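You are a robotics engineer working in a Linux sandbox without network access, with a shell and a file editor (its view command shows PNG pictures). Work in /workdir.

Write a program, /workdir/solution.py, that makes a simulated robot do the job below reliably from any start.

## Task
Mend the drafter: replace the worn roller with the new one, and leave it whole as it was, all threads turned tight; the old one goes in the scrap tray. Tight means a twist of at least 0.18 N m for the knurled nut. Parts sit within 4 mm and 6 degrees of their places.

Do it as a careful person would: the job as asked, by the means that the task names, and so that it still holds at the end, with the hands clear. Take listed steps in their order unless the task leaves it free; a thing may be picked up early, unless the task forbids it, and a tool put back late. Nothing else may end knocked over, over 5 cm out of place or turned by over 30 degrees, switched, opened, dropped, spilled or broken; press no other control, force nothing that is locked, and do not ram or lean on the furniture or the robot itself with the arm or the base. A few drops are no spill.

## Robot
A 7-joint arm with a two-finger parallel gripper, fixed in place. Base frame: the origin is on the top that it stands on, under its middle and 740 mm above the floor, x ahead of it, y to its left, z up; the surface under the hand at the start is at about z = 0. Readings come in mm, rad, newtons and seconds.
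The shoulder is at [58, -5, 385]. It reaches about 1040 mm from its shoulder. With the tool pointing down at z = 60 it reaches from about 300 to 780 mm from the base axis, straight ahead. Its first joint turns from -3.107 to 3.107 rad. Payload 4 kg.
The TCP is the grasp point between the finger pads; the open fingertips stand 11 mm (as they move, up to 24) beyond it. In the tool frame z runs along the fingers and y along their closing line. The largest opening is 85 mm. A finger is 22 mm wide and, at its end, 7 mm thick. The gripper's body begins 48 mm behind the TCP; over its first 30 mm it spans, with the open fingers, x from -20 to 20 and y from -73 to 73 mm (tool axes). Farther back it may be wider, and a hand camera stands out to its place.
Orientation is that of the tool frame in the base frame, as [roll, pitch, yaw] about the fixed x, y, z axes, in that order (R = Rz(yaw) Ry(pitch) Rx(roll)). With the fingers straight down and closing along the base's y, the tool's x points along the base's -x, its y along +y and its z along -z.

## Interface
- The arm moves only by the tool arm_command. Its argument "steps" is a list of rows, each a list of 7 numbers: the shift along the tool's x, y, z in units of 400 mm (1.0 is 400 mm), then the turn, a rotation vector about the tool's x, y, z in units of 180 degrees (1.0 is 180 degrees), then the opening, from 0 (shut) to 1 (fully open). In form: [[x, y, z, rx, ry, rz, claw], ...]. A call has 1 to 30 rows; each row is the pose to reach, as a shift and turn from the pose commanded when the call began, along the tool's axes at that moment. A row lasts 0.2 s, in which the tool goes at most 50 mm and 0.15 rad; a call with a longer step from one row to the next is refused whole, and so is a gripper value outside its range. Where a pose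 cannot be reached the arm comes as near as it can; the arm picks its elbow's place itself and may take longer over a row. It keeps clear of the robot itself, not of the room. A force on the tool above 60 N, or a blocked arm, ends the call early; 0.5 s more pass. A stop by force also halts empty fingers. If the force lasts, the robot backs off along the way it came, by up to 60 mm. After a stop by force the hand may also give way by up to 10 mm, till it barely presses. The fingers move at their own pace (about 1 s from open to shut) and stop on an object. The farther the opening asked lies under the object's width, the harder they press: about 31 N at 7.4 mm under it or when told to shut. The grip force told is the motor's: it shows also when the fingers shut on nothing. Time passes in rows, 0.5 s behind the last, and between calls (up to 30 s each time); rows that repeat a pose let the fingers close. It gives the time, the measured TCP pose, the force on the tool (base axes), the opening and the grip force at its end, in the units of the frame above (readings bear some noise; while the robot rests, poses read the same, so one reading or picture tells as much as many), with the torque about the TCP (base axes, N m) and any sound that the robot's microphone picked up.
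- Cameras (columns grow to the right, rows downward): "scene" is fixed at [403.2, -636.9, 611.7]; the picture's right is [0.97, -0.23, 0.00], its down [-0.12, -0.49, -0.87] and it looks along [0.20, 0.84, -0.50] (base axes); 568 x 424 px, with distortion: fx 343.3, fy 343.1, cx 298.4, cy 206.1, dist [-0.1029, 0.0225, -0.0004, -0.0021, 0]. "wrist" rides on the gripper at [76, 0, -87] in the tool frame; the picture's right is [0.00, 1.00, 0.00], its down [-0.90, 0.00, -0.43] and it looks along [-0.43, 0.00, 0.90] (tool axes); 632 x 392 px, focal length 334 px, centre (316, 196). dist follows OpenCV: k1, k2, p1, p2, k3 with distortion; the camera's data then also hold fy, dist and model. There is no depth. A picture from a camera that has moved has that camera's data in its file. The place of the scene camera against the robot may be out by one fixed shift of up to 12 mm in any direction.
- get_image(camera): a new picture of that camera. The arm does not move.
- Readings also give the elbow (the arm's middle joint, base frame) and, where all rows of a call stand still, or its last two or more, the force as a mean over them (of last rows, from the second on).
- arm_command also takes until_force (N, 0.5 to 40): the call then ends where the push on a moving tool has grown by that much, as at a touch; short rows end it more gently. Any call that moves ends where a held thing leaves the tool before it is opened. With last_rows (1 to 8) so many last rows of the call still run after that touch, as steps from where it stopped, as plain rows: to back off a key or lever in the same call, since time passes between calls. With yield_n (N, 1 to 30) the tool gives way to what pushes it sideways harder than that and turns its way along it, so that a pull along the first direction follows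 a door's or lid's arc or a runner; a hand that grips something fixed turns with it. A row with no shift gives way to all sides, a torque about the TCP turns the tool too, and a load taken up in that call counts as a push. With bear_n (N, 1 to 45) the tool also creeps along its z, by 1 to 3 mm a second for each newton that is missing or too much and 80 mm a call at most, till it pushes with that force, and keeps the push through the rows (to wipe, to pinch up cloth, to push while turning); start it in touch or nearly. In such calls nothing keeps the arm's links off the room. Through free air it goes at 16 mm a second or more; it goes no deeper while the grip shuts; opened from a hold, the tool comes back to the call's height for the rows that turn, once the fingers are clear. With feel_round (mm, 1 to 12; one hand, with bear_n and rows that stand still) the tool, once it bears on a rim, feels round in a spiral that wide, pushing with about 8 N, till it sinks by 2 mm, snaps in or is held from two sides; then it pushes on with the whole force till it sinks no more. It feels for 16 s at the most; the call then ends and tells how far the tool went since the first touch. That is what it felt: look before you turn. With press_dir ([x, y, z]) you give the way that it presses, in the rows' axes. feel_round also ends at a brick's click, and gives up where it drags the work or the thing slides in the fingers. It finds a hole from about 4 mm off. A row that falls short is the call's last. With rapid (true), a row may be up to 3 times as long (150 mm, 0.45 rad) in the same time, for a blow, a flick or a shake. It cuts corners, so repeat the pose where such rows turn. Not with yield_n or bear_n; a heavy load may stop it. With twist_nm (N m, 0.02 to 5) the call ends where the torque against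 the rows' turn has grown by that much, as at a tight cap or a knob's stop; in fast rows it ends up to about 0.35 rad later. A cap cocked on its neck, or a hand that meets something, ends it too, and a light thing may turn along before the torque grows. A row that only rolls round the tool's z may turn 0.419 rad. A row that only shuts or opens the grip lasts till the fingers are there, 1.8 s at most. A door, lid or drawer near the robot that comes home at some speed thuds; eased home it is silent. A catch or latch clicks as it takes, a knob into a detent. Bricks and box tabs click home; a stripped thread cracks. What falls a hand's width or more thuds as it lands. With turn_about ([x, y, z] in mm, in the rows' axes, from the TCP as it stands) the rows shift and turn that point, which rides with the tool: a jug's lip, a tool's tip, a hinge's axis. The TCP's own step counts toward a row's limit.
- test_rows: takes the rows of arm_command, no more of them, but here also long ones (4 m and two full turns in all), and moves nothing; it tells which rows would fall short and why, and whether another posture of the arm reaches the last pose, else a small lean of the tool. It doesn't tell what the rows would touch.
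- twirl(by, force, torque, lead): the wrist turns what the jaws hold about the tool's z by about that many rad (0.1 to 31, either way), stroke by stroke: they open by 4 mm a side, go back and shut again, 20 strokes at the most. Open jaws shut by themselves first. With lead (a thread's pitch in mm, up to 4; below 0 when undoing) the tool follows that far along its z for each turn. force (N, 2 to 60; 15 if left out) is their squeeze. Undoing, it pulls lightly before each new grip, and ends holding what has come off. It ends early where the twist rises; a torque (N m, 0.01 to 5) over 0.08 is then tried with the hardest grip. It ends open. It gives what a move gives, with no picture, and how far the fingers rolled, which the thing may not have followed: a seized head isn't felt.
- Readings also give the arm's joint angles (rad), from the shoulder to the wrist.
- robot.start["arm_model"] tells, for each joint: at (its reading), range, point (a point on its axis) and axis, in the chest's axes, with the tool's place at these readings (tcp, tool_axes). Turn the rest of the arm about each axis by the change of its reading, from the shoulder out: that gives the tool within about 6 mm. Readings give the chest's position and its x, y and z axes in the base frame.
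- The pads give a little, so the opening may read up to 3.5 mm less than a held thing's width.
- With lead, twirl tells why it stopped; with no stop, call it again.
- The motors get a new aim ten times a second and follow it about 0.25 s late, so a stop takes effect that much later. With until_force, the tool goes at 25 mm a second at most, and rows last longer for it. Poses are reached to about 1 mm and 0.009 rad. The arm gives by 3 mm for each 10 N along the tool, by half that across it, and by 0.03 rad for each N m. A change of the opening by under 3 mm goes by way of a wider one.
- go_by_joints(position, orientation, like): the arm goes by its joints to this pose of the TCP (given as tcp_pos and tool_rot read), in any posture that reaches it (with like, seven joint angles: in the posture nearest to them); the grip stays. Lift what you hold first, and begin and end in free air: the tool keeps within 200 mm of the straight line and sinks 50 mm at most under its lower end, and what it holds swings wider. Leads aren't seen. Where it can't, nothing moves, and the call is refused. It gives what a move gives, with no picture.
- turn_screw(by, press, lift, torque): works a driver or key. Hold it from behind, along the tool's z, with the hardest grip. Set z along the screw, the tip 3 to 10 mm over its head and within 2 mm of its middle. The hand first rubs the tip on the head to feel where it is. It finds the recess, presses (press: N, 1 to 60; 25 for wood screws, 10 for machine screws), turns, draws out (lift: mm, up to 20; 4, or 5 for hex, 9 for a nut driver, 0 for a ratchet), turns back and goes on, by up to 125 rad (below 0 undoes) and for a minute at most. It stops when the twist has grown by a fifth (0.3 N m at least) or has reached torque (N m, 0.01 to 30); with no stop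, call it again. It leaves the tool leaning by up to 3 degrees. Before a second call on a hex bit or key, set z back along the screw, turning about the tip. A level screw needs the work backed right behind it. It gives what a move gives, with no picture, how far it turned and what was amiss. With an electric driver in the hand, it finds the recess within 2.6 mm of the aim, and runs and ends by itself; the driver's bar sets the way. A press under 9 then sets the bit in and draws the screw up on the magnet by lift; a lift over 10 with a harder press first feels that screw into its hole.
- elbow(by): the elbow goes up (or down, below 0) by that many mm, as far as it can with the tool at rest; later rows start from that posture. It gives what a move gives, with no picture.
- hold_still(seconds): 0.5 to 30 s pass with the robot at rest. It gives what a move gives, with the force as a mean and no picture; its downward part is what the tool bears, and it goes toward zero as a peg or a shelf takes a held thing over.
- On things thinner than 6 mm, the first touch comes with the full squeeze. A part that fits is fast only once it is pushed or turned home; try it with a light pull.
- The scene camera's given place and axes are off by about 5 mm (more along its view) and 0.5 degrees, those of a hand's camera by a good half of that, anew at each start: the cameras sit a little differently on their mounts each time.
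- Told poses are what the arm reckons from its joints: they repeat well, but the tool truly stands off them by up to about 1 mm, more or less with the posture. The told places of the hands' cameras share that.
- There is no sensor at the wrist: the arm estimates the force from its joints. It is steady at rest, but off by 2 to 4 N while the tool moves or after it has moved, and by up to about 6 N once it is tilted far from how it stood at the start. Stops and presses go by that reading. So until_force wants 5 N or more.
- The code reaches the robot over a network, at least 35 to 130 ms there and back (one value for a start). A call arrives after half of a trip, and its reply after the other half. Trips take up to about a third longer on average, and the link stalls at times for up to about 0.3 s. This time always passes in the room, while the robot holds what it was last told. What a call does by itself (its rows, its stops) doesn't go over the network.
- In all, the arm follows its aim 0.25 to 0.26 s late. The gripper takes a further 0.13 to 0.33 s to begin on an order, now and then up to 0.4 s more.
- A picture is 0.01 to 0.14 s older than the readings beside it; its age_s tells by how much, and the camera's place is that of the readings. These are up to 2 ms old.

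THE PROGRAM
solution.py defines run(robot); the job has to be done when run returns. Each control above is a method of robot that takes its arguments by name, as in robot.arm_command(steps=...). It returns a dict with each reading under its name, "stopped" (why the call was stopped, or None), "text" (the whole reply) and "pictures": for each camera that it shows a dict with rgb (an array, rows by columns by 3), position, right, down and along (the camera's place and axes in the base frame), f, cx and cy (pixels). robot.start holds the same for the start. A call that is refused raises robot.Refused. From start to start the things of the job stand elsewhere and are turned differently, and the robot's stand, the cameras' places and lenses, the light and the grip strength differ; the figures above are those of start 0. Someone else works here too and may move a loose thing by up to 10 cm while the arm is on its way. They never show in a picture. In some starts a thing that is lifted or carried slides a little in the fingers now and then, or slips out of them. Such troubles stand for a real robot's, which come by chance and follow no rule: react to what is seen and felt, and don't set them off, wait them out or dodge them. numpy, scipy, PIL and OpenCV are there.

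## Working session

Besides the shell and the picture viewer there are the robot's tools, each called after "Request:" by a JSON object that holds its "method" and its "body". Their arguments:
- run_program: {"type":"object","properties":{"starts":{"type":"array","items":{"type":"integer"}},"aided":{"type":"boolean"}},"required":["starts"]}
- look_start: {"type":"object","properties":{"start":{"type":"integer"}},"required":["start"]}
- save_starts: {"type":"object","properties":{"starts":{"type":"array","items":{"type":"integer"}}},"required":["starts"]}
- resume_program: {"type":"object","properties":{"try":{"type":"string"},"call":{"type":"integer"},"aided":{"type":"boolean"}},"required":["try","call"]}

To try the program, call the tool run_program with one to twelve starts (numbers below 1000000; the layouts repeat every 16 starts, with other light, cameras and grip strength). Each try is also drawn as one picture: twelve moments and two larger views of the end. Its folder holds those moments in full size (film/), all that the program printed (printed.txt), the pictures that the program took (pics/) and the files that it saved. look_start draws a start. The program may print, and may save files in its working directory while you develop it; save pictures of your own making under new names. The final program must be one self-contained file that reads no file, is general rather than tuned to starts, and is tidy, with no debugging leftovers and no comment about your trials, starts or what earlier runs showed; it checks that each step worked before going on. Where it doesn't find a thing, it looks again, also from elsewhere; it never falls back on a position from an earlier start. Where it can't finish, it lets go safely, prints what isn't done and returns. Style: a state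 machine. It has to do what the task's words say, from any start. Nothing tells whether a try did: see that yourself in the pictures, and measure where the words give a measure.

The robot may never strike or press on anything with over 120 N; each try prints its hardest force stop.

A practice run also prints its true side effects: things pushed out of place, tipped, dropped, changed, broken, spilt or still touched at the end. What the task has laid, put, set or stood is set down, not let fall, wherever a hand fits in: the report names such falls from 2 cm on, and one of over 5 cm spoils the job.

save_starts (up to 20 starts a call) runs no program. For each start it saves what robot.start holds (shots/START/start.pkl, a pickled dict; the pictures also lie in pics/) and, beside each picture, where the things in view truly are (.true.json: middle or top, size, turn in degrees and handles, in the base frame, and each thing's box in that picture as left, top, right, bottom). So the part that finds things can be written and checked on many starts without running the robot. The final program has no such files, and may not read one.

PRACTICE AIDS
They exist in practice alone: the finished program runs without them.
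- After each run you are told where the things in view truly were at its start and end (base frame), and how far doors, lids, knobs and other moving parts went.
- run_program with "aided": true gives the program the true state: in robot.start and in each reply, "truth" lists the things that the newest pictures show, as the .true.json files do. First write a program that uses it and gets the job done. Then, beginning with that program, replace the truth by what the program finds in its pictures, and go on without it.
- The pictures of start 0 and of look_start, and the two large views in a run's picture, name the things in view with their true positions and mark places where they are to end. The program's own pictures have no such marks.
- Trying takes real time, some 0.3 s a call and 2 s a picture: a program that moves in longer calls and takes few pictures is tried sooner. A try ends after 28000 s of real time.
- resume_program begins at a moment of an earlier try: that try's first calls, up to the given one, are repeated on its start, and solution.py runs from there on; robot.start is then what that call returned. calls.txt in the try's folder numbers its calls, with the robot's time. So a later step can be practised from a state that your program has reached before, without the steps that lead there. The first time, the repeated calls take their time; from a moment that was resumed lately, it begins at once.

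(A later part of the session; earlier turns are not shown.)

Request:
{"method": "run_program", "body": {"starts": [13,1,2,3,4,6,7,8,9,10,11,12], "aided": true}}

```text
start 13: the program ran to its end; ended at 525 s after 316 calls; force stops 0; side effects: draft nut on the floor; picture: runs/017_start13/film.png
truly, at the start (base frame, mm): drafter stand middle [590.0, -14.0, 49.0], turned -20.0 degrees; roller middle [543.0, 3.0, 62.0], turned -20.0 degrees; roller middle [359.0, -46.0, 20.0], turned 27.0 degrees; roller middle [637.0, -31.0, 62.0], turned -20.0 degrees; weighting arm middle [590.0, -14.0, 80.0], turned -20.0 degrees; knurled nut middle [502.0, 18.0, 98.0], turned -20.0 degrees; knurled nut middle [679.0, -45.0, 98.0], turned -20.0 degrees; worn roller middle [590.0, -14.0, 62.0], turned -20.0 degrees; draft scrap top [846.0, 28.0, 4.0], turned 0.0 degrees
truly, at the end (base frame, mm): drafter stand middle [590.0, -14.0, 49.0], turned -20.0 degrees; roller middle [543.0, 3.0, 62.0], turned -20.0 degrees; roller middle [428.0, -17.0, 14.0], turned 23.0 degrees; roller middle [637.0, -31.0, 62.0], turned -20.0 degrees; weighting arm middle [626.0, 85.0, 13.0], turned -7.0 degrees; knurled nut middle [572.0, 156.0, 8.0], turned 145.0 degrees; worn roller middle [590.0, -14.0, 62.0], turned -20.0 degrees; draft scrap top [846.0, 28.0, 4.0], turned 0.0 degrees; spare roller board middle [291.0, 37.0, 17.0], turned 3.0 degrees; drafter leaflet middle [562.0, 306.0, 133.0], turned 7.0 degrees; scrap tray middle [846.0, 28.0, 16.0], turned 0.0 degrees
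near nut [-78.   2. 100.] 6
far nut [  281. -2178.  -715.] 87
weighting arm [  1. 106.  13.] 3
new roller [-151.  -57.   15.] 90

start 1: the program ran to its end; ended at 510 s after 316 calls; force stops 0; side effects: draft roller on the floor; picture: runs/017_start1/film.png
truly, at the start (base frame, mm): drafter stand middle [464.0, -47.0, 49.0], turned -27.0 degrees; roller middle [420.0, -24.0, 62.0], turned -27.0 degrees; roller middle [171.0, -248.0, 14.0], turned -119.0 degrees; roller middle [509.0, -70.0, 62.0], turned -27.0 degrees; weighting arm middle [464.0, -47.0, 80.0], turned -27.0 degrees; knurled nut middle [381.0, -4.0, 98.0], turned -27.0 degrees; knurled nut middle [548.0, -91.0, 98.0], turned -27.0 degrees; worn roller middle [464.0, -47.0, 62.0], turned -27.0 degrees; draft scrap top [731.0, -68.0, 4.0], turned -5.0 degrees; drafter leaflet middle [475.0, 243.0, 133.0], turned 5.0 degrees
truly, at the end (base frame, mm): drafter stand middle [464.0, -47.0, 49.0], turned -27.0 degrees; roller middle [420.0, -24.0, 62.0], turned -27.0 degrees; roller middle [339.0, -630.0, -726.0], turned -37.0 degrees; roller middle [509.0, -70.0, 62.0], turned -27.0 degrees; weighting arm middle [433.0, -146.0, 10.0], turned -30.0 degrees; knurled nut middle [375.0, -113.0, 28.0], turned 144.0 degrees; knurled nut middle [511.0, -195.0, 28.0], turned 138.0 degrees; worn roller middle [464.0, -47.0, 62.0], turned -27.0 degrees; draft scrap top [731.0, -68.0, 4.0], turned -5.0 degrees; drafter leaflet middle [475.0, 243.0, 133.0], turned 5.0 degrees; spare roller board middle [212.0, -66.0, 17.0], turned -6.0 degrees
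near nut [-95.   1. 104.] 0
far nut [ 93.   1. 104.] 0
weighting arm [  17. -101.   10.] 0
new roller [ 158. -572. -727.] 127

start 2: the program ran to its end; ended at 600 s after 348 calls; force stops 0; side effects: draft nut on the floor; picture: runs/017_start2/film.png
truly, at the start (base frame, mm): drafter stand middle [348.0, 465.0, 49.0], turned -18.0 degrees; roller middle [300.0, 481.0, 62.0], turned -18.0 degrees; roller middle [129.0, 428.0, 14.0], turned -144.0 degrees; roller middle [395.0, 450.0, 62.0], turned -18.0 degrees; weighting arm middle [348.0, 465.0, 80.0], turned -18.0 degrees; knurled nut middle [258.0, 494.0, 98.0], turned -18.0 degrees; knurled nut middle [437.0, 437.0, 98.0], turned -18.0 degrees; worn roller middle [348.0, 465.0, 62.0], turned -18.0 degrees; draft scrap top [446.0, 692.0, 4.0], turned 47.0 degrees; spare roller board middle [86.0, 322.0, 17.0], turned 38.0 degrees; drafter leaflet middle [87.0, 738.0, 133.0], turned 31.0 degrees
truly, at the end (base frame, mm): drafter stand middle [348.0, 466.0, 49.0], turned -18.0 degrees; roller middle [300.0, 481.0, 62.0], turned -18.0 degrees; roller middle [272.0, 458.0, 73.0], turned -133.0 degrees; roller middle [395.0, 450.0, 62.0], turned -18.0 degrees; weighting arm middle [305.0, 338.0, 47.0], turned -89.0 degrees; knurled nut middle [114.0, 467.0, 8.0], turned 115.0 degrees; worn roller middle [370.0, 491.0, 69.0], turned 41.0 degrees; draft scrap top [446.0, 692.0, 4.0], turned 47.0 degrees; spare roller board middle [86.0, 322.0, 17.0], turned 38.0 degrees; scrap tray middle [446.0, 692.0, 16.0], turned 47.0 degrees; drafter leaflet middle [87.0, 738.0, 133.0], turned 31.0 degrees
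near nut [-217.  -59.   19.] 124
far nut [ 94.  -1. 105.] 0
weighting arm [   1. -132.   48.] 25
worn roller [15. 30. 70.] 61
new roller [-69. -31.  74.] 76

start 3: the program ran to its end; ended at 532 s after 332 calls; force stops 0; side effects: none; picture: runs/017_start3/film.png
truly, at the start (base frame, mm): drafter stand middle [492.0, 235.0, 49.0], turned 33.0 degrees; roller middle [450.0, 208.0, 62.0], turned 33.0 degrees; roller middle [359.0, 368.0, 14.0], turned 44.0 degrees; roller middle [534.0, 262.0, 62.0], turned 33.0 degrees; weighting arm middle [492.0, 235.0, 80.0], turned 33.0 degrees; knurled nut middle [413.0, 184.0, 98.0], turned 33.0 degrees; knurled nut middle [571.0, 286.0, 98.0], turned 33.0 degrees; worn roller middle [492.0, 235.0, 62.0], turned 33.0 degrees; draft scrap top [544.0, 515.0, 4.0], turned 61.0 degrees; drafter leaflet middle [165.0, 489.0, 133.0], turned 50.0 degrees; spare roller board middle [183.0, 117.0, 17.0], turned 59.0 degrees
truly, at the end (base frame, mm): drafter stand middle [492.0, 235.0, 49.0], turned 33.0 degrees; roller middle [450.0, 208.0, 62.0], turned 33.0 degrees; roller middle [411.0, 378.0, 14.0], turned 122.0 degrees; roller middle [534.0, 262.0, 62.0], turned 33.0 degrees; weighting arm middle [470.0, 225.0, 78.0], turned 51.0 degrees; knurled nut middle [474.0, 328.0, 15.0], turned -107.0 degrees; knurled nut middle [598.0, 240.0, 29.0], turned -158.0 degrees; worn roller middle [492.0, 235.0, 62.0], turned 33.0 degrees; draft scrap top [544.0, 515.0, 4.0], turned 61.0 degrees; scrap tray middle [544.0, 515.0, 16.0], turned 61.0 degrees; drafter leaflet middle [165.0, 489.0, 133.0], turned 50.0 degrees; spare roller board middle [183.0, 117.0, 17.0], turned 59.0 degrees
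near nut [33. 89. 15.] 142
far nut [ 92. -52.  29.] 90
weighting arm [-24.   4.  78.] 27
new roller [  7. 165.  14.] 91

start 4: the program ran to its end; ended at 516 s after 317 calls; force stops 0; side effects: draft nut on the floor; draft nut on the floor; picture: runs/017_start4/film.png
truly, at the start (base frame, mm): drafter stand middle [557.0, 171.0, 49.0], turned 14.0 degrees; roller middle [509.0, 159.0, 62.0], turned 14.0 degrees; roller middle [223.0, 187.0, 20.0], turned -125.0 degrees; roller middle [606.0, 183.0, 62.0], turned 14.0 degrees; weighting arm middle [557.0, 171.0, 80.0], turned 14.0 degrees; knurled nut middle [466.0, 148.0, 98.0], turned 14.0 degrees; knurled nut middle [649.0, 194.0, 98.0], turned 14.0 degrees; worn roller middle [557.0, 171.0, 62.0], turned 14.0 degrees; draft scrap top [814.0, 134.0, 4.0], turned -14.0 degrees; drafter leaflet middle [548.0, 409.0, 133.0], turned 5.0 degrees; spare roller board middle [296.0, 138.0, 17.0], turned 9.0 degrees
truly, at the end (base frame, mm): drafter stand middle [557.0, 171.0, 49.0], turned 14.0 degrees; roller middle [509.0, 159.0, 62.0], turned 14.0 degrees; roller middle [574.0, 179.0, 86.0], turned -155.0 degrees; roller middle [606.0, 183.0, 62.0], turned 14.0 degrees; weighting arm middle [569.0, 62.0, 13.0], turned -2.0 degrees; knurled nut middle [1188.0, -355.0, -732.0], turned -126.0 degrees; knurled nut middle [667.0, -263.0, -732.0], turned -87.0 degrees; worn roller middle [557.0, 171.0, 62.0], turned 14.0 degrees; draft scrap top [814.0, 134.0, 4.0], turned -14.0 degrees; drafter leaflet middle [548.0, 409.0, 133.0], turned 5.0 degrees; scrap tray middle [814.0, 134.0, 16.0], turned -14.0 degrees; spare roller board middle [296.0, 138.0, 17.0], turned 9.0 degrees
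near nut [-96.   0. 105.] 0
far nut [   7. -447. -731.] 0
weighting arm [ -15. -108.   13.] 90
new roller [16.  4. 86.] 54

start 6: the program ran to its end; ended at 531 s after 324 calls; force stops 0; side effects: none; picture: runs/017_start6/film.png
truly, at the start (base frame, mm): drafter stand middle [567.0, 143.0, 49.0], turned -20.0 degrees; roller middle [520.0, 160.0, 62.0], turned -20.0 degrees; roller middle [415.0, 54.0, 14.0], turned -15.0 degrees; roller middle [614.0, 126.0, 62.0], turned -20.0 degrees; weighting arm middle [567.0, 143.0, 80.0], turned -20.0 degrees; knurled nut middle [479.0, 175.0, 98.0], turned -20.0 degrees; knurled nut middle [656.0, 111.0, 98.0], turned -20.0 degrees; worn roller middle [567.0, 143.0, 62.0], turned -20.0 degrees; draft scrap top [804.0, 127.0, 4.0], turned -6.0 degrees; spare roller board middle [307.0, 152.0, 17.0], turned -19.0 degrees
truly, at the end (base frame, mm): drafter stand middle [567.0, 143.0, 49.0], turned -20.0 degrees; roller middle [520.0, 160.0, 62.0], turned -20.0 degrees; roller middle [606.0, 150.0, 102.0], turned -9.0 degrees; roller middle [615.0, 126.0, 62.0], turned -20.0 degrees; weighting arm middle [568.0, 121.0, 86.0], turned -20.0 degrees; knurled nut middle [258.0, -69.0, 8.0], turned -167.0 degrees; knurled nut middle [679.0, 179.0, 22.0], turned 95.0 degrees; worn roller middle [567.0, 143.0, 62.0], turned -20.0 degrees; draft scrap top [804.0, 127.0, 4.0], turned -6.0 degrees; scrap tray middle [804.0, 127.0, 16.0], turned -6.0 degrees; drafter leaflet middle [552.0, 409.0, 133.0], turned 2.0 degrees; spare roller board middle [307.0, 152.0, 17.0], turned -19.0 degrees
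near nut [-222. -305.   10.] 0
far nut [92. 70. 23.] 180
weighting arm [  7. -20.  86.] 22
new roller [ 33.  18. 102.] 38

start 7: the program ran to its end; ended at 520 s after 324 calls; force stops 0; side effects: none; picture: runs/017_start7/film.png
truly, at the start (base frame, mm): drafter stand middle [480.0, 148.0, 49.0], turned 27.0 degrees; roller middle [435.0, 125.0, 62.0], turned 27.0 degrees; roller middle [310.0, 187.0, 14.0], turned 180.0 degrees; roller middle [525.0, 170.0, 62.0], turned 27.0 degrees; weighting arm middle [480.0, 148.0, 80.0], turned 27.0 degrees; knurled nut middle [396.0, 105.0, 98.0], turned 27.0 degrees; knurled nut middle [564.0, 190.0, 98.0], turned 27.0 degrees; worn roller middle [480.0, 148.0, 62.0], turned 27.0 degrees; draft scrap top [749.0, 143.0, 4.0], turned 24.0 degrees; scrap tray middle [749.0, 143.0, 16.0], turned 24.0 degrees
truly, at the end (base frame, mm): drafter stand middle [480.0, 147.0, 49.0], turned 27.0 degrees; roller middle [435.0, 125.0, 62.0], turned 27.0 degrees; roller middle [512.0, 155.0, 107.0], turned -148.0 degrees; roller middle [525.0, 170.0, 62.0], turned 27.0 degrees; weighting arm middle [492.0, 120.0, 89.0], turned 26.0 degrees; knurled nut middle [436.0, -3.0, 8.0], turned 87.0 degrees; knurled nut middle [710.0, 41.0, 8.0], turned -139.0 degrees; worn roller middle [480.0, 147.0, 62.0], turned 27.0 degrees; draft scrap top [750.0, 143.0, 4.0], turned 24.0 degrees; drafter leaflet middle [490.0, 412.0, 133.0], turned -2.0 degrees; scrap tray middle [750.0, 143.0, 16.0], turned 24.0 degrees; spare roller board middle [181.0, 184.0, 17.0], turned -3.0 degrees
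near nut [-103. -115.    9.] 0
far nut [ 163. -196.    9.] 180
weighting arm [  0. -31.  90.] 90
new roller [ 33.  -8. 108.] 28

start 8: the program ran to its end; ended at 553 s after 336 calls; force stops 0; side effects: none; picture: runs/017_start8/film.png
truly, at the start (base frame, mm): drafter stand middle [315.0, 399.0, 49.0], turned 34.0 degrees; roller middle [273.0, 371.0, 62.0], turned 34.0 degrees; roller middle [108.0, 434.0, 18.0], turned 140.0 degrees; roller middle [356.0, 427.0, 62.0], turned 34.0 degrees; weighting arm middle [315.0, 399.0, 80.0], turned 34.0 degrees; knurled nut middle [237.0, 346.0, 98.0], turned 34.0 degrees; knurled nut middle [393.0, 451.0, 98.0], turned 34.0 degrees; worn roller middle [315.0, 399.0, 62.0], turned 34.0 degrees; draft scrap top [486.0, 631.0, 4.0], turned -134.0 degrees; spare roller board middle [88.0, 326.0, 17.0], turned 56.0 degrees; drafter leaflet middle [93.0, 724.0, 133.0], turned 54.0 degrees
truly, at the end (base frame, mm): drafter stand middle [315.0, 399.0, 49.0], turned 34.0 degrees; roller middle [273.0, 371.0, 62.0], turned 34.0 degrees; roller middle [107.0, 434.0, 19.0], turned 142.0 degrees; roller middle [357.0, 427.0, 62.0], turned 34.0 degrees; weighting arm middle [271.0, 512.0, 13.0], turned 35.0 degrees; knurled nut middle [253.0, 257.0, 8.0], turned -146.0 degrees; knurled nut middle [428.0, 486.0, 8.0], turned -131.0 degrees; worn roller middle [331.0, 423.0, 72.0], turned 28.0 degrees; draft scrap top [486.0, 631.0, 4.0], turned -134.0 degrees; spare roller board middle [88.0, 326.0, 17.0], turned 56.0 degrees; drafter leaflet middle [93.0, 724.0, 133.0], turned 54.0 degrees
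near nut [-131.  -82.    9.] 0
far nut [142.  10.   8.] 180
weighting arm [ 25. 120.  13.] 90
worn roller [26. 12. 72.] 23
Setback the part slipped out of the fingers

start 9: the program ran to its end; ended at 539 s after 323 calls; force stops 0; side effects: none; picture: runs/017_start9/film.png
truly, at the start (base frame, mm): drafter stand middle [544.0, 97.0, 49.0], turned -38.0 degrees; roller middle [505.0, 127.0, 62.0], turned -38.0 degrees; roller middle [295.0, 227.0, 20.0], turned -159.0 degrees; roller middle [584.0, 66.0, 62.0], turned -38.0 degrees; weighting arm middle [544.0, 97.0, 80.0], turned -38.0 degrees; knurled nut middle [471.0, 155.0, 98.0], turned -38.0 degrees; knurled nut middle [618.0, 38.0, 98.0], turned -38.0 degrees; worn roller middle [544.0, 97.0, 62.0], turned -38.0 degrees; draft scrap top [799.0, 148.0, 4.0], turned 2.0 degrees; drafter leaflet middle [485.0, 432.0, 133.0], turned 3.0 degrees; spare roller board middle [262.0, 134.0, 17.0], turned -4.0 degrees
truly, at the end (base frame, mm): drafter stand middle [545.0, 97.0, 49.0], turned -38.0 degrees; roller middle [505.0, 127.0, 62.0], turned -38.0 degrees; roller middle [501.0, 148.0, 65.0], turned 12.0 degrees; roller middle [584.0, 66.0, 62.0], turned -38.0 degrees; weighting arm middle [521.0, 70.0, 86.0], turned -32.0 degrees; knurled nut middle [385.0, 219.0, 8.0], turned 82.0 degrees; knurled nut middle [688.0, 70.0, 11.0], turned 175.0 degrees; worn roller middle [545.0, 97.0, 62.0], turned -38.0 degrees; draft scrap top [799.0, 148.0, 4.0], turned 2.0 degrees; spare roller board middle [262.0, 134.0, 17.0], turned -4.0 degrees; drafter leaflet middle [485.0, 432.0, 133.0], turned 3.0 degrees; scrap tray middle [799.0, 148.0, 16.0], turned 2.0 degrees
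near nut [-202.   -3.    9.] 0
far nut [128.  68.  11.] 28
weighting arm [ -3. -36.  86.] 0
new roller [-67.  13.  65.] 138

start 10: the program ran to its end; ended at 516 s after 308 calls; force stops 0; side effects: none; picture: runs/017_start10/film.png
truly, at the start (base frame, mm): drafter stand middle [74.0, -568.0, 49.0], turned -72.0 degrees; roller middle [58.0, -521.0, 62.0], turned -72.0 degrees; roller middle [123.0, -271.0, 23.0], turned -179.0 degrees; roller middle [90.0, -616.0, 62.0], turned -72.0 degrees; weighting arm middle [74.0, -568.0, 80.0], turned -72.0 degrees; knurled nut middle [45.0, -479.0, 98.0], turned -72.0 degrees; knurled nut middle [104.0, -657.0, 98.0], turned -72.0 degrees; worn roller middle [74.0, -568.0, 62.0], turned -72.0 degrees; draft scrap top [172.0, -820.0, 4.0], turned -61.0 degrees; drafter leaflet middle [429.0, -576.0, 133.0], turned -87.0 degrees; spare roller board middle [165.0, -292.0, 17.0], turned -87.0 degrees; scrap tray middle [172.0, -820.0, 16.0], turned -61.0 degrees
truly, at the end (base frame, mm): drafter stand middle [74.0, -568.0, 49.0], turned -72.0 degrees; roller middle [59.0, -521.0, 62.0], turned -72.0 degrees; roller middle [120.0, -271.0, 23.0], turned -179.0 degrees; roller middle [90.0, -616.0, 62.0], turned -72.0 degrees; weighting arm middle [96.0, -564.0, 89.0], turned -65.0 degrees; knurled nut middle [102.0, -458.0, 22.0], turned 120.0 degrees; knurled nut middle [48.0, -686.0, 22.0], turned -44.0 degrees; worn roller middle [74.0, -568.0, 62.0], turned -72.0 degrees; draft scrap top [172.0, -820.0, 4.0], turned -61.0 degrees; spare roller board middle [162.0, -292.0, 17.0], turned -88.0 degrees; drafter leaflet middle [429.0, -576.0, 133.0], turned -87.0 degrees
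near nut [-95.  -1. 103.] 0
far nut [102. -61.  21.] 180
weighting arm [ 1. 22. 88.] 90
Setback something is in the way of the fingers at the new roller

start 11: the program ran to its end; ended at 611 s after 364 calls; force stops 0; side effects: none; picture: runs/017_start11/film.png
truly, at the start (base frame, mm): drafter stand middle [546.0, 109.0, 49.0], turned -55.0 degrees; roller middle [517.0, 150.0, 62.0], turned -55.0 degrees; roller middle [304.0, 213.0, 20.0], turned 76.0 degrees; roller middle [574.0, 68.0, 62.0], turned -55.0 degrees; weighting arm middle [546.0, 109.0, 80.0], turned -55.0 degrees; knurled nut middle [492.0, 186.0, 98.0], turned -55.0 degrees; knurled nut middle [599.0, 32.0, 98.0], turned -55.0 degrees; worn roller middle [546.0, 109.0, 62.0], turned -55.0 degrees; draft scrap top [776.0, 95.0, 4.0], turned 18.0 degrees; drafter leaflet middle [492.0, 404.0, 133.0], turned 10.0 degrees
truly, at the end (base frame, mm): drafter stand middle [546.0, 109.0, 49.0], turned -55.0 degrees; roller middle [517.0, 150.0, 62.0], turned -55.0 degrees; roller middle [532.0, 133.0, 86.0], turned 123.0 degrees; roller middle [574.0, 68.0, 62.0], turned -55.0 degrees; weighting arm middle [443.0, 7.0, 10.0], turned -50.0 degrees; knurled nut middle [515.0, 201.0, 22.0], turned 91.0 degrees; knurled nut middle [503.0, -65.0, 28.0], turned 114.0 degrees; worn roller middle [544.0, 109.0, 62.0], turned -55.0 degrees; draft scrap top [776.0, 95.0, 4.0], turned 18.0 degrees; drafter leaflet middle [492.0, 404.0, 133.0], turned 10.0 degrees; scrap tray middle [776.0, 95.0, 16.0], turned 18.0 degrees; spare roller board middle [240.0, 133.0, 17.0], turned 2.0 degrees
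near nut [-93.  26.  23.] 0
far nut [ 94.  -2. 105.] 0
weighting arm [-1. -2. 81.] 0
worn roller [-1. -3. 63.] 4
new roller [-27.   1.  87.] 55

start 12: the program ran to its end; ended at 578 s after 351 calls; force stops 0; side effects: none; picture: runs/017_start12/film.png
truly, at the start (base frame, mm): drafter stand middle [550.0, 110.0, 49.0], turned -4.0 degrees; roller middle [500.0, 114.0, 62.0], turned -4.0 degrees; roller middle [310.0, 49.0, 23.0], turned 99.0 degrees; roller middle [599.0, 107.0, 62.0], turned -4.0 degrees; weighting arm middle [550.0, 110.0, 80.0], turned -4.0 degrees; knurled nut middle [456.0, 117.0, 98.0], turned -4.0 degrees; knurled nut middle [643.0, 104.0, 98.0], turned -4.0 degrees; worn roller middle [550.0, 110.0, 62.0], turned -4.0 degrees; draft scrap top [822.0, 123.0, 4.0], turned -2.0 degrees
truly, at the end (base frame, mm): drafter stand middle [550.0, 110.0, 49.0], turned -4.0 degrees; roller middle [500.0, 114.0, 62.0], turned -4.0 degrees; roller middle [310.0, 49.0, 23.0], turned 99.0 degrees; roller middle [600.0, 107.0, 62.0], turned -4.0 degrees; weighting arm middle [495.0, -27.0, 10.0], turned -10.0 degrees; knurled nut middle [455.0, 67.0, 22.0], turned -176.0 degrees; knurled nut middle [588.0, -44.0, 28.0], turned 145.0 degrees; worn roller middle [859.0, 112.0, 18.0], turned 176.0 degrees; draft scrap top [822.0, 123.0, 4.0], turned -2.0 degrees; spare roller board middle [307.0, 132.0, 17.0], turned -16.0 degrees; drafter leaflet middle [553.0, 404.0, 133.0], turned 9.0 degrees
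near nut [-92. -51.  22.] 0
far nut [ 88.   3. 101.] 32
weighting arm [ 0. -2. 80.] 0
worn roller [308.  22.  17.] 177
Setback something is in the way of the fingers at the new roller
```

```bash
cd /workdir; grep -h "^TEXT" runs/017_start13/dbg.txt | cut -c1-1200; grep -h "^DROP\|^AFTER" runs/017_start8/dbg.txt | cut -c1-700 | head -4; for s in 13 1 2 3 4 6 7 8; do echo "## $s grip $(grep -m1 -o 'w 29.. [0-9.]*' runs/017_start$s/dbg.txt)"; grep "CURVE on" runs/017_start$s/dbg.txt | awk '{printf "%d ", $4*100}'; echo;  grep "CURVE on" runs/017_start$s/dbg.txt | awk '{printf "%d ", ($5-28)*10}'; echo; grep "CURVE off" runs/017_start$s/dbg.txt | awk '{printf "%d ", $4*100}'; echo; done
```

```text
TEXT "t: 115.7\ntcp_pos: [502.0, 16.9, 117.3]\ntool_rot: [-3.14, -0.004, -1.082]\nwrist_force: [3.0, 2.5, 2.0]\nmoment: [0.06, 0.19, 0.21]\ngrip_width: 28.9\ngrip_force: 39.9\njoint angles: [0.288, 0.754, 0.372, 1.887, -0.464, 0.583, -0.696]\nelbow: [339.1, 77.1, 690.1]\njoints allow a turn about the tool's z of: [2.967, -5.236]\nchest position: [-0.1, 0.1, 384.8]\nchest axes: [[1.0, 0.0, 0.0], [0.0, 1.0, 0.0], [0.0, 0.0, 1.0]]" ['stopped', 'text', 't', 'tcp_pos', 'tool_rot', 'wrist_force', 'moment', 'grip_width', 'grip_force', 'joint angles', 'elbow', "joints allow a turn about the tool's z of", 'chest position', 'chest axes', 'truth', 'pictures']
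DROP near nut 1 3 "261.6, 211.6, 159.7]\ntool_rot: [3.14, 0.0, 2.091]\nwrist_force: [0.9, -0.2, 0.5]\nmoment: [0.02, 0.22, 0.24]\ngrip_width: 49.8\ngrip_force: 0.1\njoint angles: [0.538, 0.48, -0.349, 2.327, 0.429, 0.391, 0.843]\nelbow: [228.1, 93.1, 759.2]\njoints allow a turn about the tool's z of: [5.585, -3.142]\nchest position: [0.1, 0.1, 384.8]\nchest axes: [[1.0, 0.0, 0.0], [0.0, 1.0, 0.0], [0.0, 0.0, 1.0]]\nheard: thud" ['stopped', 'text', 't', 'tcp_pos', 'tool_rot', 'wrist_force', 'moment', 'grip_width', 'grip_force', 'joint angles', 'elbow', "joints allow a turn about the tool's z of", 'chest position', 'chest axes', 'heard', 'truth', 'pictures']
AFTER "0.06, 0.14, 0.26]\ngrip_width: 49.8\ngrip_force: 0.0\njoint angles: [0.539, 0.482, -0.347, 2.325, 0.429, 0.393, 0.841]\nelbow: [228.1, 93.9, 759.1]\njoints allow a turn about the tool's z of: [5.585, -3.142]\nchest position: [0.1, 0.1, 384.8]\nchest axes: [[1.0, 0.0, 0.0], [0.0, 1.0, 0.0], [0.0, 0.0, 1.0]]"
DROP far nut 3 4 ".1, 452.4, 160.4]\ntool_rot: [-3.14, 0.0, 2.096]\nwrist_force: [-0.5, 0.4, -0.3]\nmoment: [0.08, -0.32, 0.11]\ngrip_width: 49.0\ngrip_force: 0.0\njoint angles: [0.517, 1.126, -0.71, 0.979, 0.672, 1.236, 0.97]\nelbow: [392.0, 181.0, 569.0]\njoints allow a turn about the tool's z of: [4.712, -2.269]\nchest position: [0.1, 0.1, 384.8]\nchest axes: [[1.0, 0.0, 0.0], [0.0, 1.0, 0.0], [0.0, 0.0, 1.0]]\nheard: thud" ['stopped', 'text', 't', 'tcp_pos', 'tool_rot', 'wrist_force', 'moment', 'grip_width', 'grip_force', 'joint angles', 'elbow', "joints allow a turn about the tool's z of", 'chest position', 'chest axes', 'heard', 'truth', 'pictures']
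AFTER "0.18, -0.2, 0.12]\ngrip_width: 49.0\ngrip_force: 0.2\njoint angles: [0.517, 1.126, -0.71, 0.983, 0.672, 1.234, 0.969]\nelbow: [391.9, 181.0, 570.0]\njoints allow a turn about the tool's z of: [4.712, -2.269]\nchest position: [0.1, 0.1, 384.8]\nchest axes: [[1.0, 0.0, 0.0], [0.0, 1.0, 0.0], [0.0, 0.0, 1.0]]"
## 13 grip w 29.6 40.1
1 6 10 17 17 17 16 23 18 13 17 11 9 9 4 8 6 1 5 1 2 10 18 20 19 24 16 14 11 6 -8 6 15 27 28 52 50 28 59 54 38 28 37 22 28 10 -1 6 21 40 
20 20 20 20 20 20 20 20 20 20 20 20 20 20 20 20 20 20 20 20 20 20 20 20 20 20 20 20 16 16 11 11 8 8 11 11 11 11 11 16 16 20 20 20 20 16 16 11 8 11 
5 -8 -19 -23 -16 -14 -13 -22 -18 -17 0 1 -3 -5 
## 1 grip w 29.5 27.0
15 6 1 0 7 1 -5 2 5 7 -6 3 6 7 4 0 0 -15 4 11 11 16 5 15 16 28 26 27 17 15 16 14 9 -1 -18 35 41 40 57 42 11 34 18 22 13 15 9 15 3 32 
20 20 20 20 20 20 20 20 20 20 20 20 20 20 20 20 20 20 20 20 20 20 20 20 20 20 20 20 20 20 20 15 15 11 11 8 8 11 11 11 15 15 20 20 20 20 15 15 11 11 
-17 -28 -24 -14 -27 9 8 1 -14 -6 3 -8 5 -10 
## 2 grip w 29.6 35.9
-4 -4 -5 -3 -7 -8 -15 -9 -10 -1 0 0 0 -8 -8 -5 -5 -6 -17 -9 -5 -4 -16 -7 -7 -9 -14 -15 6 13 5 -10 2 4 6 13 23 16 32 33 30 25 39 32 11 17 7 4 3 -25 
21 21 21 21 21 21 21 21 21 21 21 21 21 21 21 21 21 21 21 21 21 21 21 21 21 21 21 21 21 21 21 16 16 16 11 8 8 11 11 11 11 16 16 21 21 21 16 16 11 11 
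-21 -43 -51 -11 -13 -27 -17 -15 -20 -9 -13 -13 -11 -9 
## 3 grip w 29.9 30.8
10 10 5 17 14 15 16 19 17 17 12 25 25 20 19 24 24 25 11 15 18 21 22 34 22 30 31 41 32 23 14 11 10 15 32 49 50 26 47 55 36 33 39 43 21 27 25 21 21 28 
18 18 18 18 18 18 18 18 18 18 18 18 18 18 18 18 18 18 18 18 18 18 18 18 18 18 18 18 18 18 16 16 16 11 8 8 11 11 11 16 16 16 18 18 18 16 16 16 11 8 
17 9 -20 -15 -8 14 4 7 6 6 3 1 3 12 
## 4 grip w 29.3 37.4
-2 9 11 9 15 14 10 11 5 3 5 10 8 1 6 12 16 19 17 11 9 9 11 14 11 9 4 11 21 31 43 30 35 21 39 19 22 14 19 14 -9 18 18 39 56 33 45 17 8 9 
13 13 13 13 13 13 13 13 13 13 13 13 13 13 13 13 13 13 13 13 13 13 13 13 13 13 13 13 13 13 13 13 16 16 16 18 18 18 16 16 13 13 6 13 16 16 16 18 18 18 
-28 -17 -24 -21 -16 -18 -6 -8 -34 -42 -36 -19 6 -1 
## 6 grip w 29.2 31.1
0 1 2 5 1 4 5 8 5 8 8 9 6 0 2 2 0 1 0 -3 -9 -10 -9 -6 -5 -3 4 -1 13 21 24 19 0 12 24 27 20 26 15 15 1 7 6 12 22 36 30 49 44 26 
11 11 11 11 11 11 11 11 11 11 11 11 11 11 11 11 11 11 11 11 11 11 11 11 11 11 11 8 8 8 8 11 11 11 11 15 15 21 21 21 21 15 15 11 8 11 11 15 15 15 
-16 1 2 9 4 -6 -31 -34 -8 -1 -4 -7 -2 7 
## 7 grip w 29.6 36.9
5 -1 -2 1 1 10 15 10 15 11 10 8 17 13 13 24 10 14 0 14 13 4 8 16 25 6 -1 6 5 -4 10 19 26 37 36 40 64 44 56 39 38 38 24 17 23 22 11 9 32 53 
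16 16 16 16 16 16 16 16 16 16 16 16 16 16 16 16 16 16 16 16 16 16 16 16 16 16 16 11 11 11 11 11 8 8 8 11 11 11 11 16 16 16 20 20 16 16 16 11 8 8 
2 -11 -11 -28 -37 -35 -10 -18 -14 -12 10 18 12 14 
## 8 grip w 29.6 37.2
23 43 28 39 24 11 22 8 2 17 22 25 16 17 23 26 14 22 26 22 27 43 32 28 23 10 30 23 44 5 55 45 32 25 25 7 21 21 65 64 28 59 64 56 55 50 51 38 17 15 
20 20 20 20 20 20 20 20 20 20 20 20 20 20 20 20 20 20 20 20 20 20 20 20 20 20 20 20 20 20 20 20 20 20 16 16 13 8 8 13 13 13 16 16 16 20 20 20 16 16 
-15 -18 -21 -5 -12 -3 2 0 9 12 10 7 4 6 
```

```bash
cd /workdir && ls && wc -l src/* && cat src/00_head.py src/10_geometry.py src/20_parts.py
```

```text
dev
pics
runs
shots
solution.py
src
src_v1
start0
    5 src/00_head.py
   70 src/10_geometry.py
   74 src/20_parts.py
  198 src/30_view.py
   51 src/35_search.py
   53 src/40_room.py
  164 src/50_arm.py
  263 src/60_bench.py
  405 src/70_job.py
 1283 total
"""Replaces the drafter's worn roller with the new one and closes the drafter again."""
import copy
from collections import Counter, namedtuple
from enum import Enum

import cv2
import numpy as np
from scipy.spatial.transform import Rotation

# ---------------------------------------------------------------- geometry
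# Lengths are in mm. A pose is a 4 x 4 matrix; a part's x runs along its length.

UP = np.array([0.0, 0.0, 1.0])


def wrap(angle):
    return (angle + np.pi) % (2 * np.pi) - np.pi


def unit(angle):
    return np.array([np.cos(angle), np.sin(angle), 0.0])


def pose(shift=(0, 0, 0), turn=(0, 0, 0)):
    T = np.eye(4)
    T[:3, :3] = Rotation.from_rotvec(np.array(turn, float)).as_matrix()
    T[:3, 3] = shift
    return T


def level(place, yaw):
    return pose(place, (0, 0, yaw))


def raised(T, height):
    return pose(height * UP) @ T


def backed(T, distance):
    return T @ pose((0, 0, -distance))


def inv(T):
    return np.linalg.inv(T)


def apply(T, points):
    return np.asarray(points, float) @ T[:3, :3].T + T[:3, 3]


def turn_of(T):
    return Rotation.from_matrix(T[:3, :3]).as_rotvec()


def yaw_of(T):
    return np.arctan2(T[1, 0], T[0, 0])


def tilt_of(T):
    return np.arccos(min(1.0, abs(T[2, 2])))


def flat_gap(A, B):
    return np.linalg.norm(A[:2, 3] - B[:2, 3])


def box(x, y, z):
    return np.array([[a, b, c] for a in x for b in y for c in z], float)


def cylinder(radius, ends, axis):
    t = np.linspace(0, 2 * np.pi, 40, endpoint=False)
    rims = [np.c_[np.full(len(t), end), radius * np.cos(t), radius * np.sin(t)] for end in ends]
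    return np.roll(np.vstack(rims), axis, axis=1)


# ---------------------------------------------------------------- the parts

# A convex piece of a model. Its outline is looked for if it has a colour, and then only from
# `above` mm over its middle upward. A model lists its solids from the lowest to the highest.
Solid = namedtuple("Solid", "points colour above hollow", defaults=(None, -99, False))

# size: half its length, width and height; width: between the pads; hold: the TCP in its frame;
# twins: the turns that leave it looking the same; entry: how far over its seat it first touches;
# lying, gripped: how far a fit may move it on the bench and in the hand (mm, then rad).
Kind = namedtuple("Kind", "model size width hold twins entry lying gripped")

SIDES = (-1, 1)
PITCH = 1.25
THREAD = 6.0
TRAY_FLOOR = 4.0
TALLEST = 280.0
COT_TOPS = [(s * x, 0, 10) for s in SIDES for x in (32, 38, 44)]

FIXED = 1e-6
STANDING = (8, 8, 1, 0.003, 0.003, 0.1)
NUDGED = (2, 2, 0.3, 0.001, 0.001, 0.015)
ON_STUD = (0.1, 0.1, 4, FIXED, FIXED, FIXED)
MOUNT_ERROR = (3, 3, 3, 0.006, 0.006, 0.006)


def spins(count):
    return [level((0, 0, 0), 2 * np.pi * k / count) for k in range(count)]


def roller(colour, radius):
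    cots = [Solid(cylinder(radius, (s * 22.3, s * 53.8), 0), colour) for s in SIDES]
    steel = [Solid(cylinder(4, (s * 54, s * 72), 0)) for s in SIDES] + [Solid(cylinder(7, (-22, 22), 0))]
    twins = [spin @ pose(turn=(roll, 0, 0)) for spin in spins(2) for roll in np.linspace(-0.48, 0.48, 9)]
    return Kind(cots + steel, (72, radius, radius), 13.7, (0, 0, 15), twins, 26,
                (6, 6, 5, FIXED, 0.08, 0.1), (3, 1, 1, FIXED, 0.02, 0.005))


NEW_ROLLER = roller("teal", 13.9)
WORN_ROLLER = roller("brown", 13.2)
BAR = Kind([Solid(box((-108, 108), (-13, 13), (-1.5, 10)), "orange")]
           + [Solid(cylinder(4.6, (10, 10), 2) + (s * 94, 0, 0), "orange", hollow=True) for s in SIDES],
           (108, 13, 10), 26.0, (-28, 0, 22), spins(2), 19,
           (6, 6, 3, 0.02, 0.02, 0.1), (3, 1, 2, 0.005, 0.03, 0.005))
NUT = Kind([Solid(cylinder(15, (-4, 8), 2)), Solid(cylinder(14.5, (8, 8), 2), "gold"),
            Solid(cylinder(4.7, (8, 8), 2), "gold", hollow=True)],
           (15, 15, 8), 29.4, (0, 0, 19.5), spins(12), 7,
           (6, 6, 3, 0.01, 0.01, FIXED), (3, 1, 0.1, FIXED, FIXED, FIXED))
TRAY = [Solid(box((-97, 97), (-57, 57), (0, 32)), "red")]
FRAME = ([Solid(box((-114.3, 114.3), (-74.5, 74.5), (0, 11.5)), "dark", 0)]
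         + [Solid(cylinder(8, (8, 78), 2) + (s * 94, 0, 0)) for s in SIDES]
         + [Solid(box((-75, 75), (s * 57, s * 72), (8, 73))) for s in SIDES])

# Where the parts sit, in the frame of the drafter's stand.
ROLLER_SEATS = [level((x, 0, 62.3), np.pi / 2) for x in (-50, 0, 50)]
BAR_SEAT = level((0, 0, 80), 0)
NUT_SEATS = [level((s * 94, 0, 98), 0) for s in SIDES]


def moved(model, T):
    return [solid._replace(points=apply(T, solid.points)) for solid in model]


def assembly(seated):
    """The model of the stand with these (kind, seat) pairs on it."""
    model = list(FRAME)
    for kind, seat in sorted(seated, key=lambda pair: pair[1][2, 3]):
        solids = [solid for solid in kind.model if not solid.hollow]
        model += [solid._replace(above=-6) for solid in moved(solids, seat)]
    return model


WHOLE = assembly([(NEW_ROLLER, seat) for seat in ROLLER_SEATS] + [(BAR, BAR_SEAT)]
                 + [(NUT, seat) for seat in NUT_SEATS])
```

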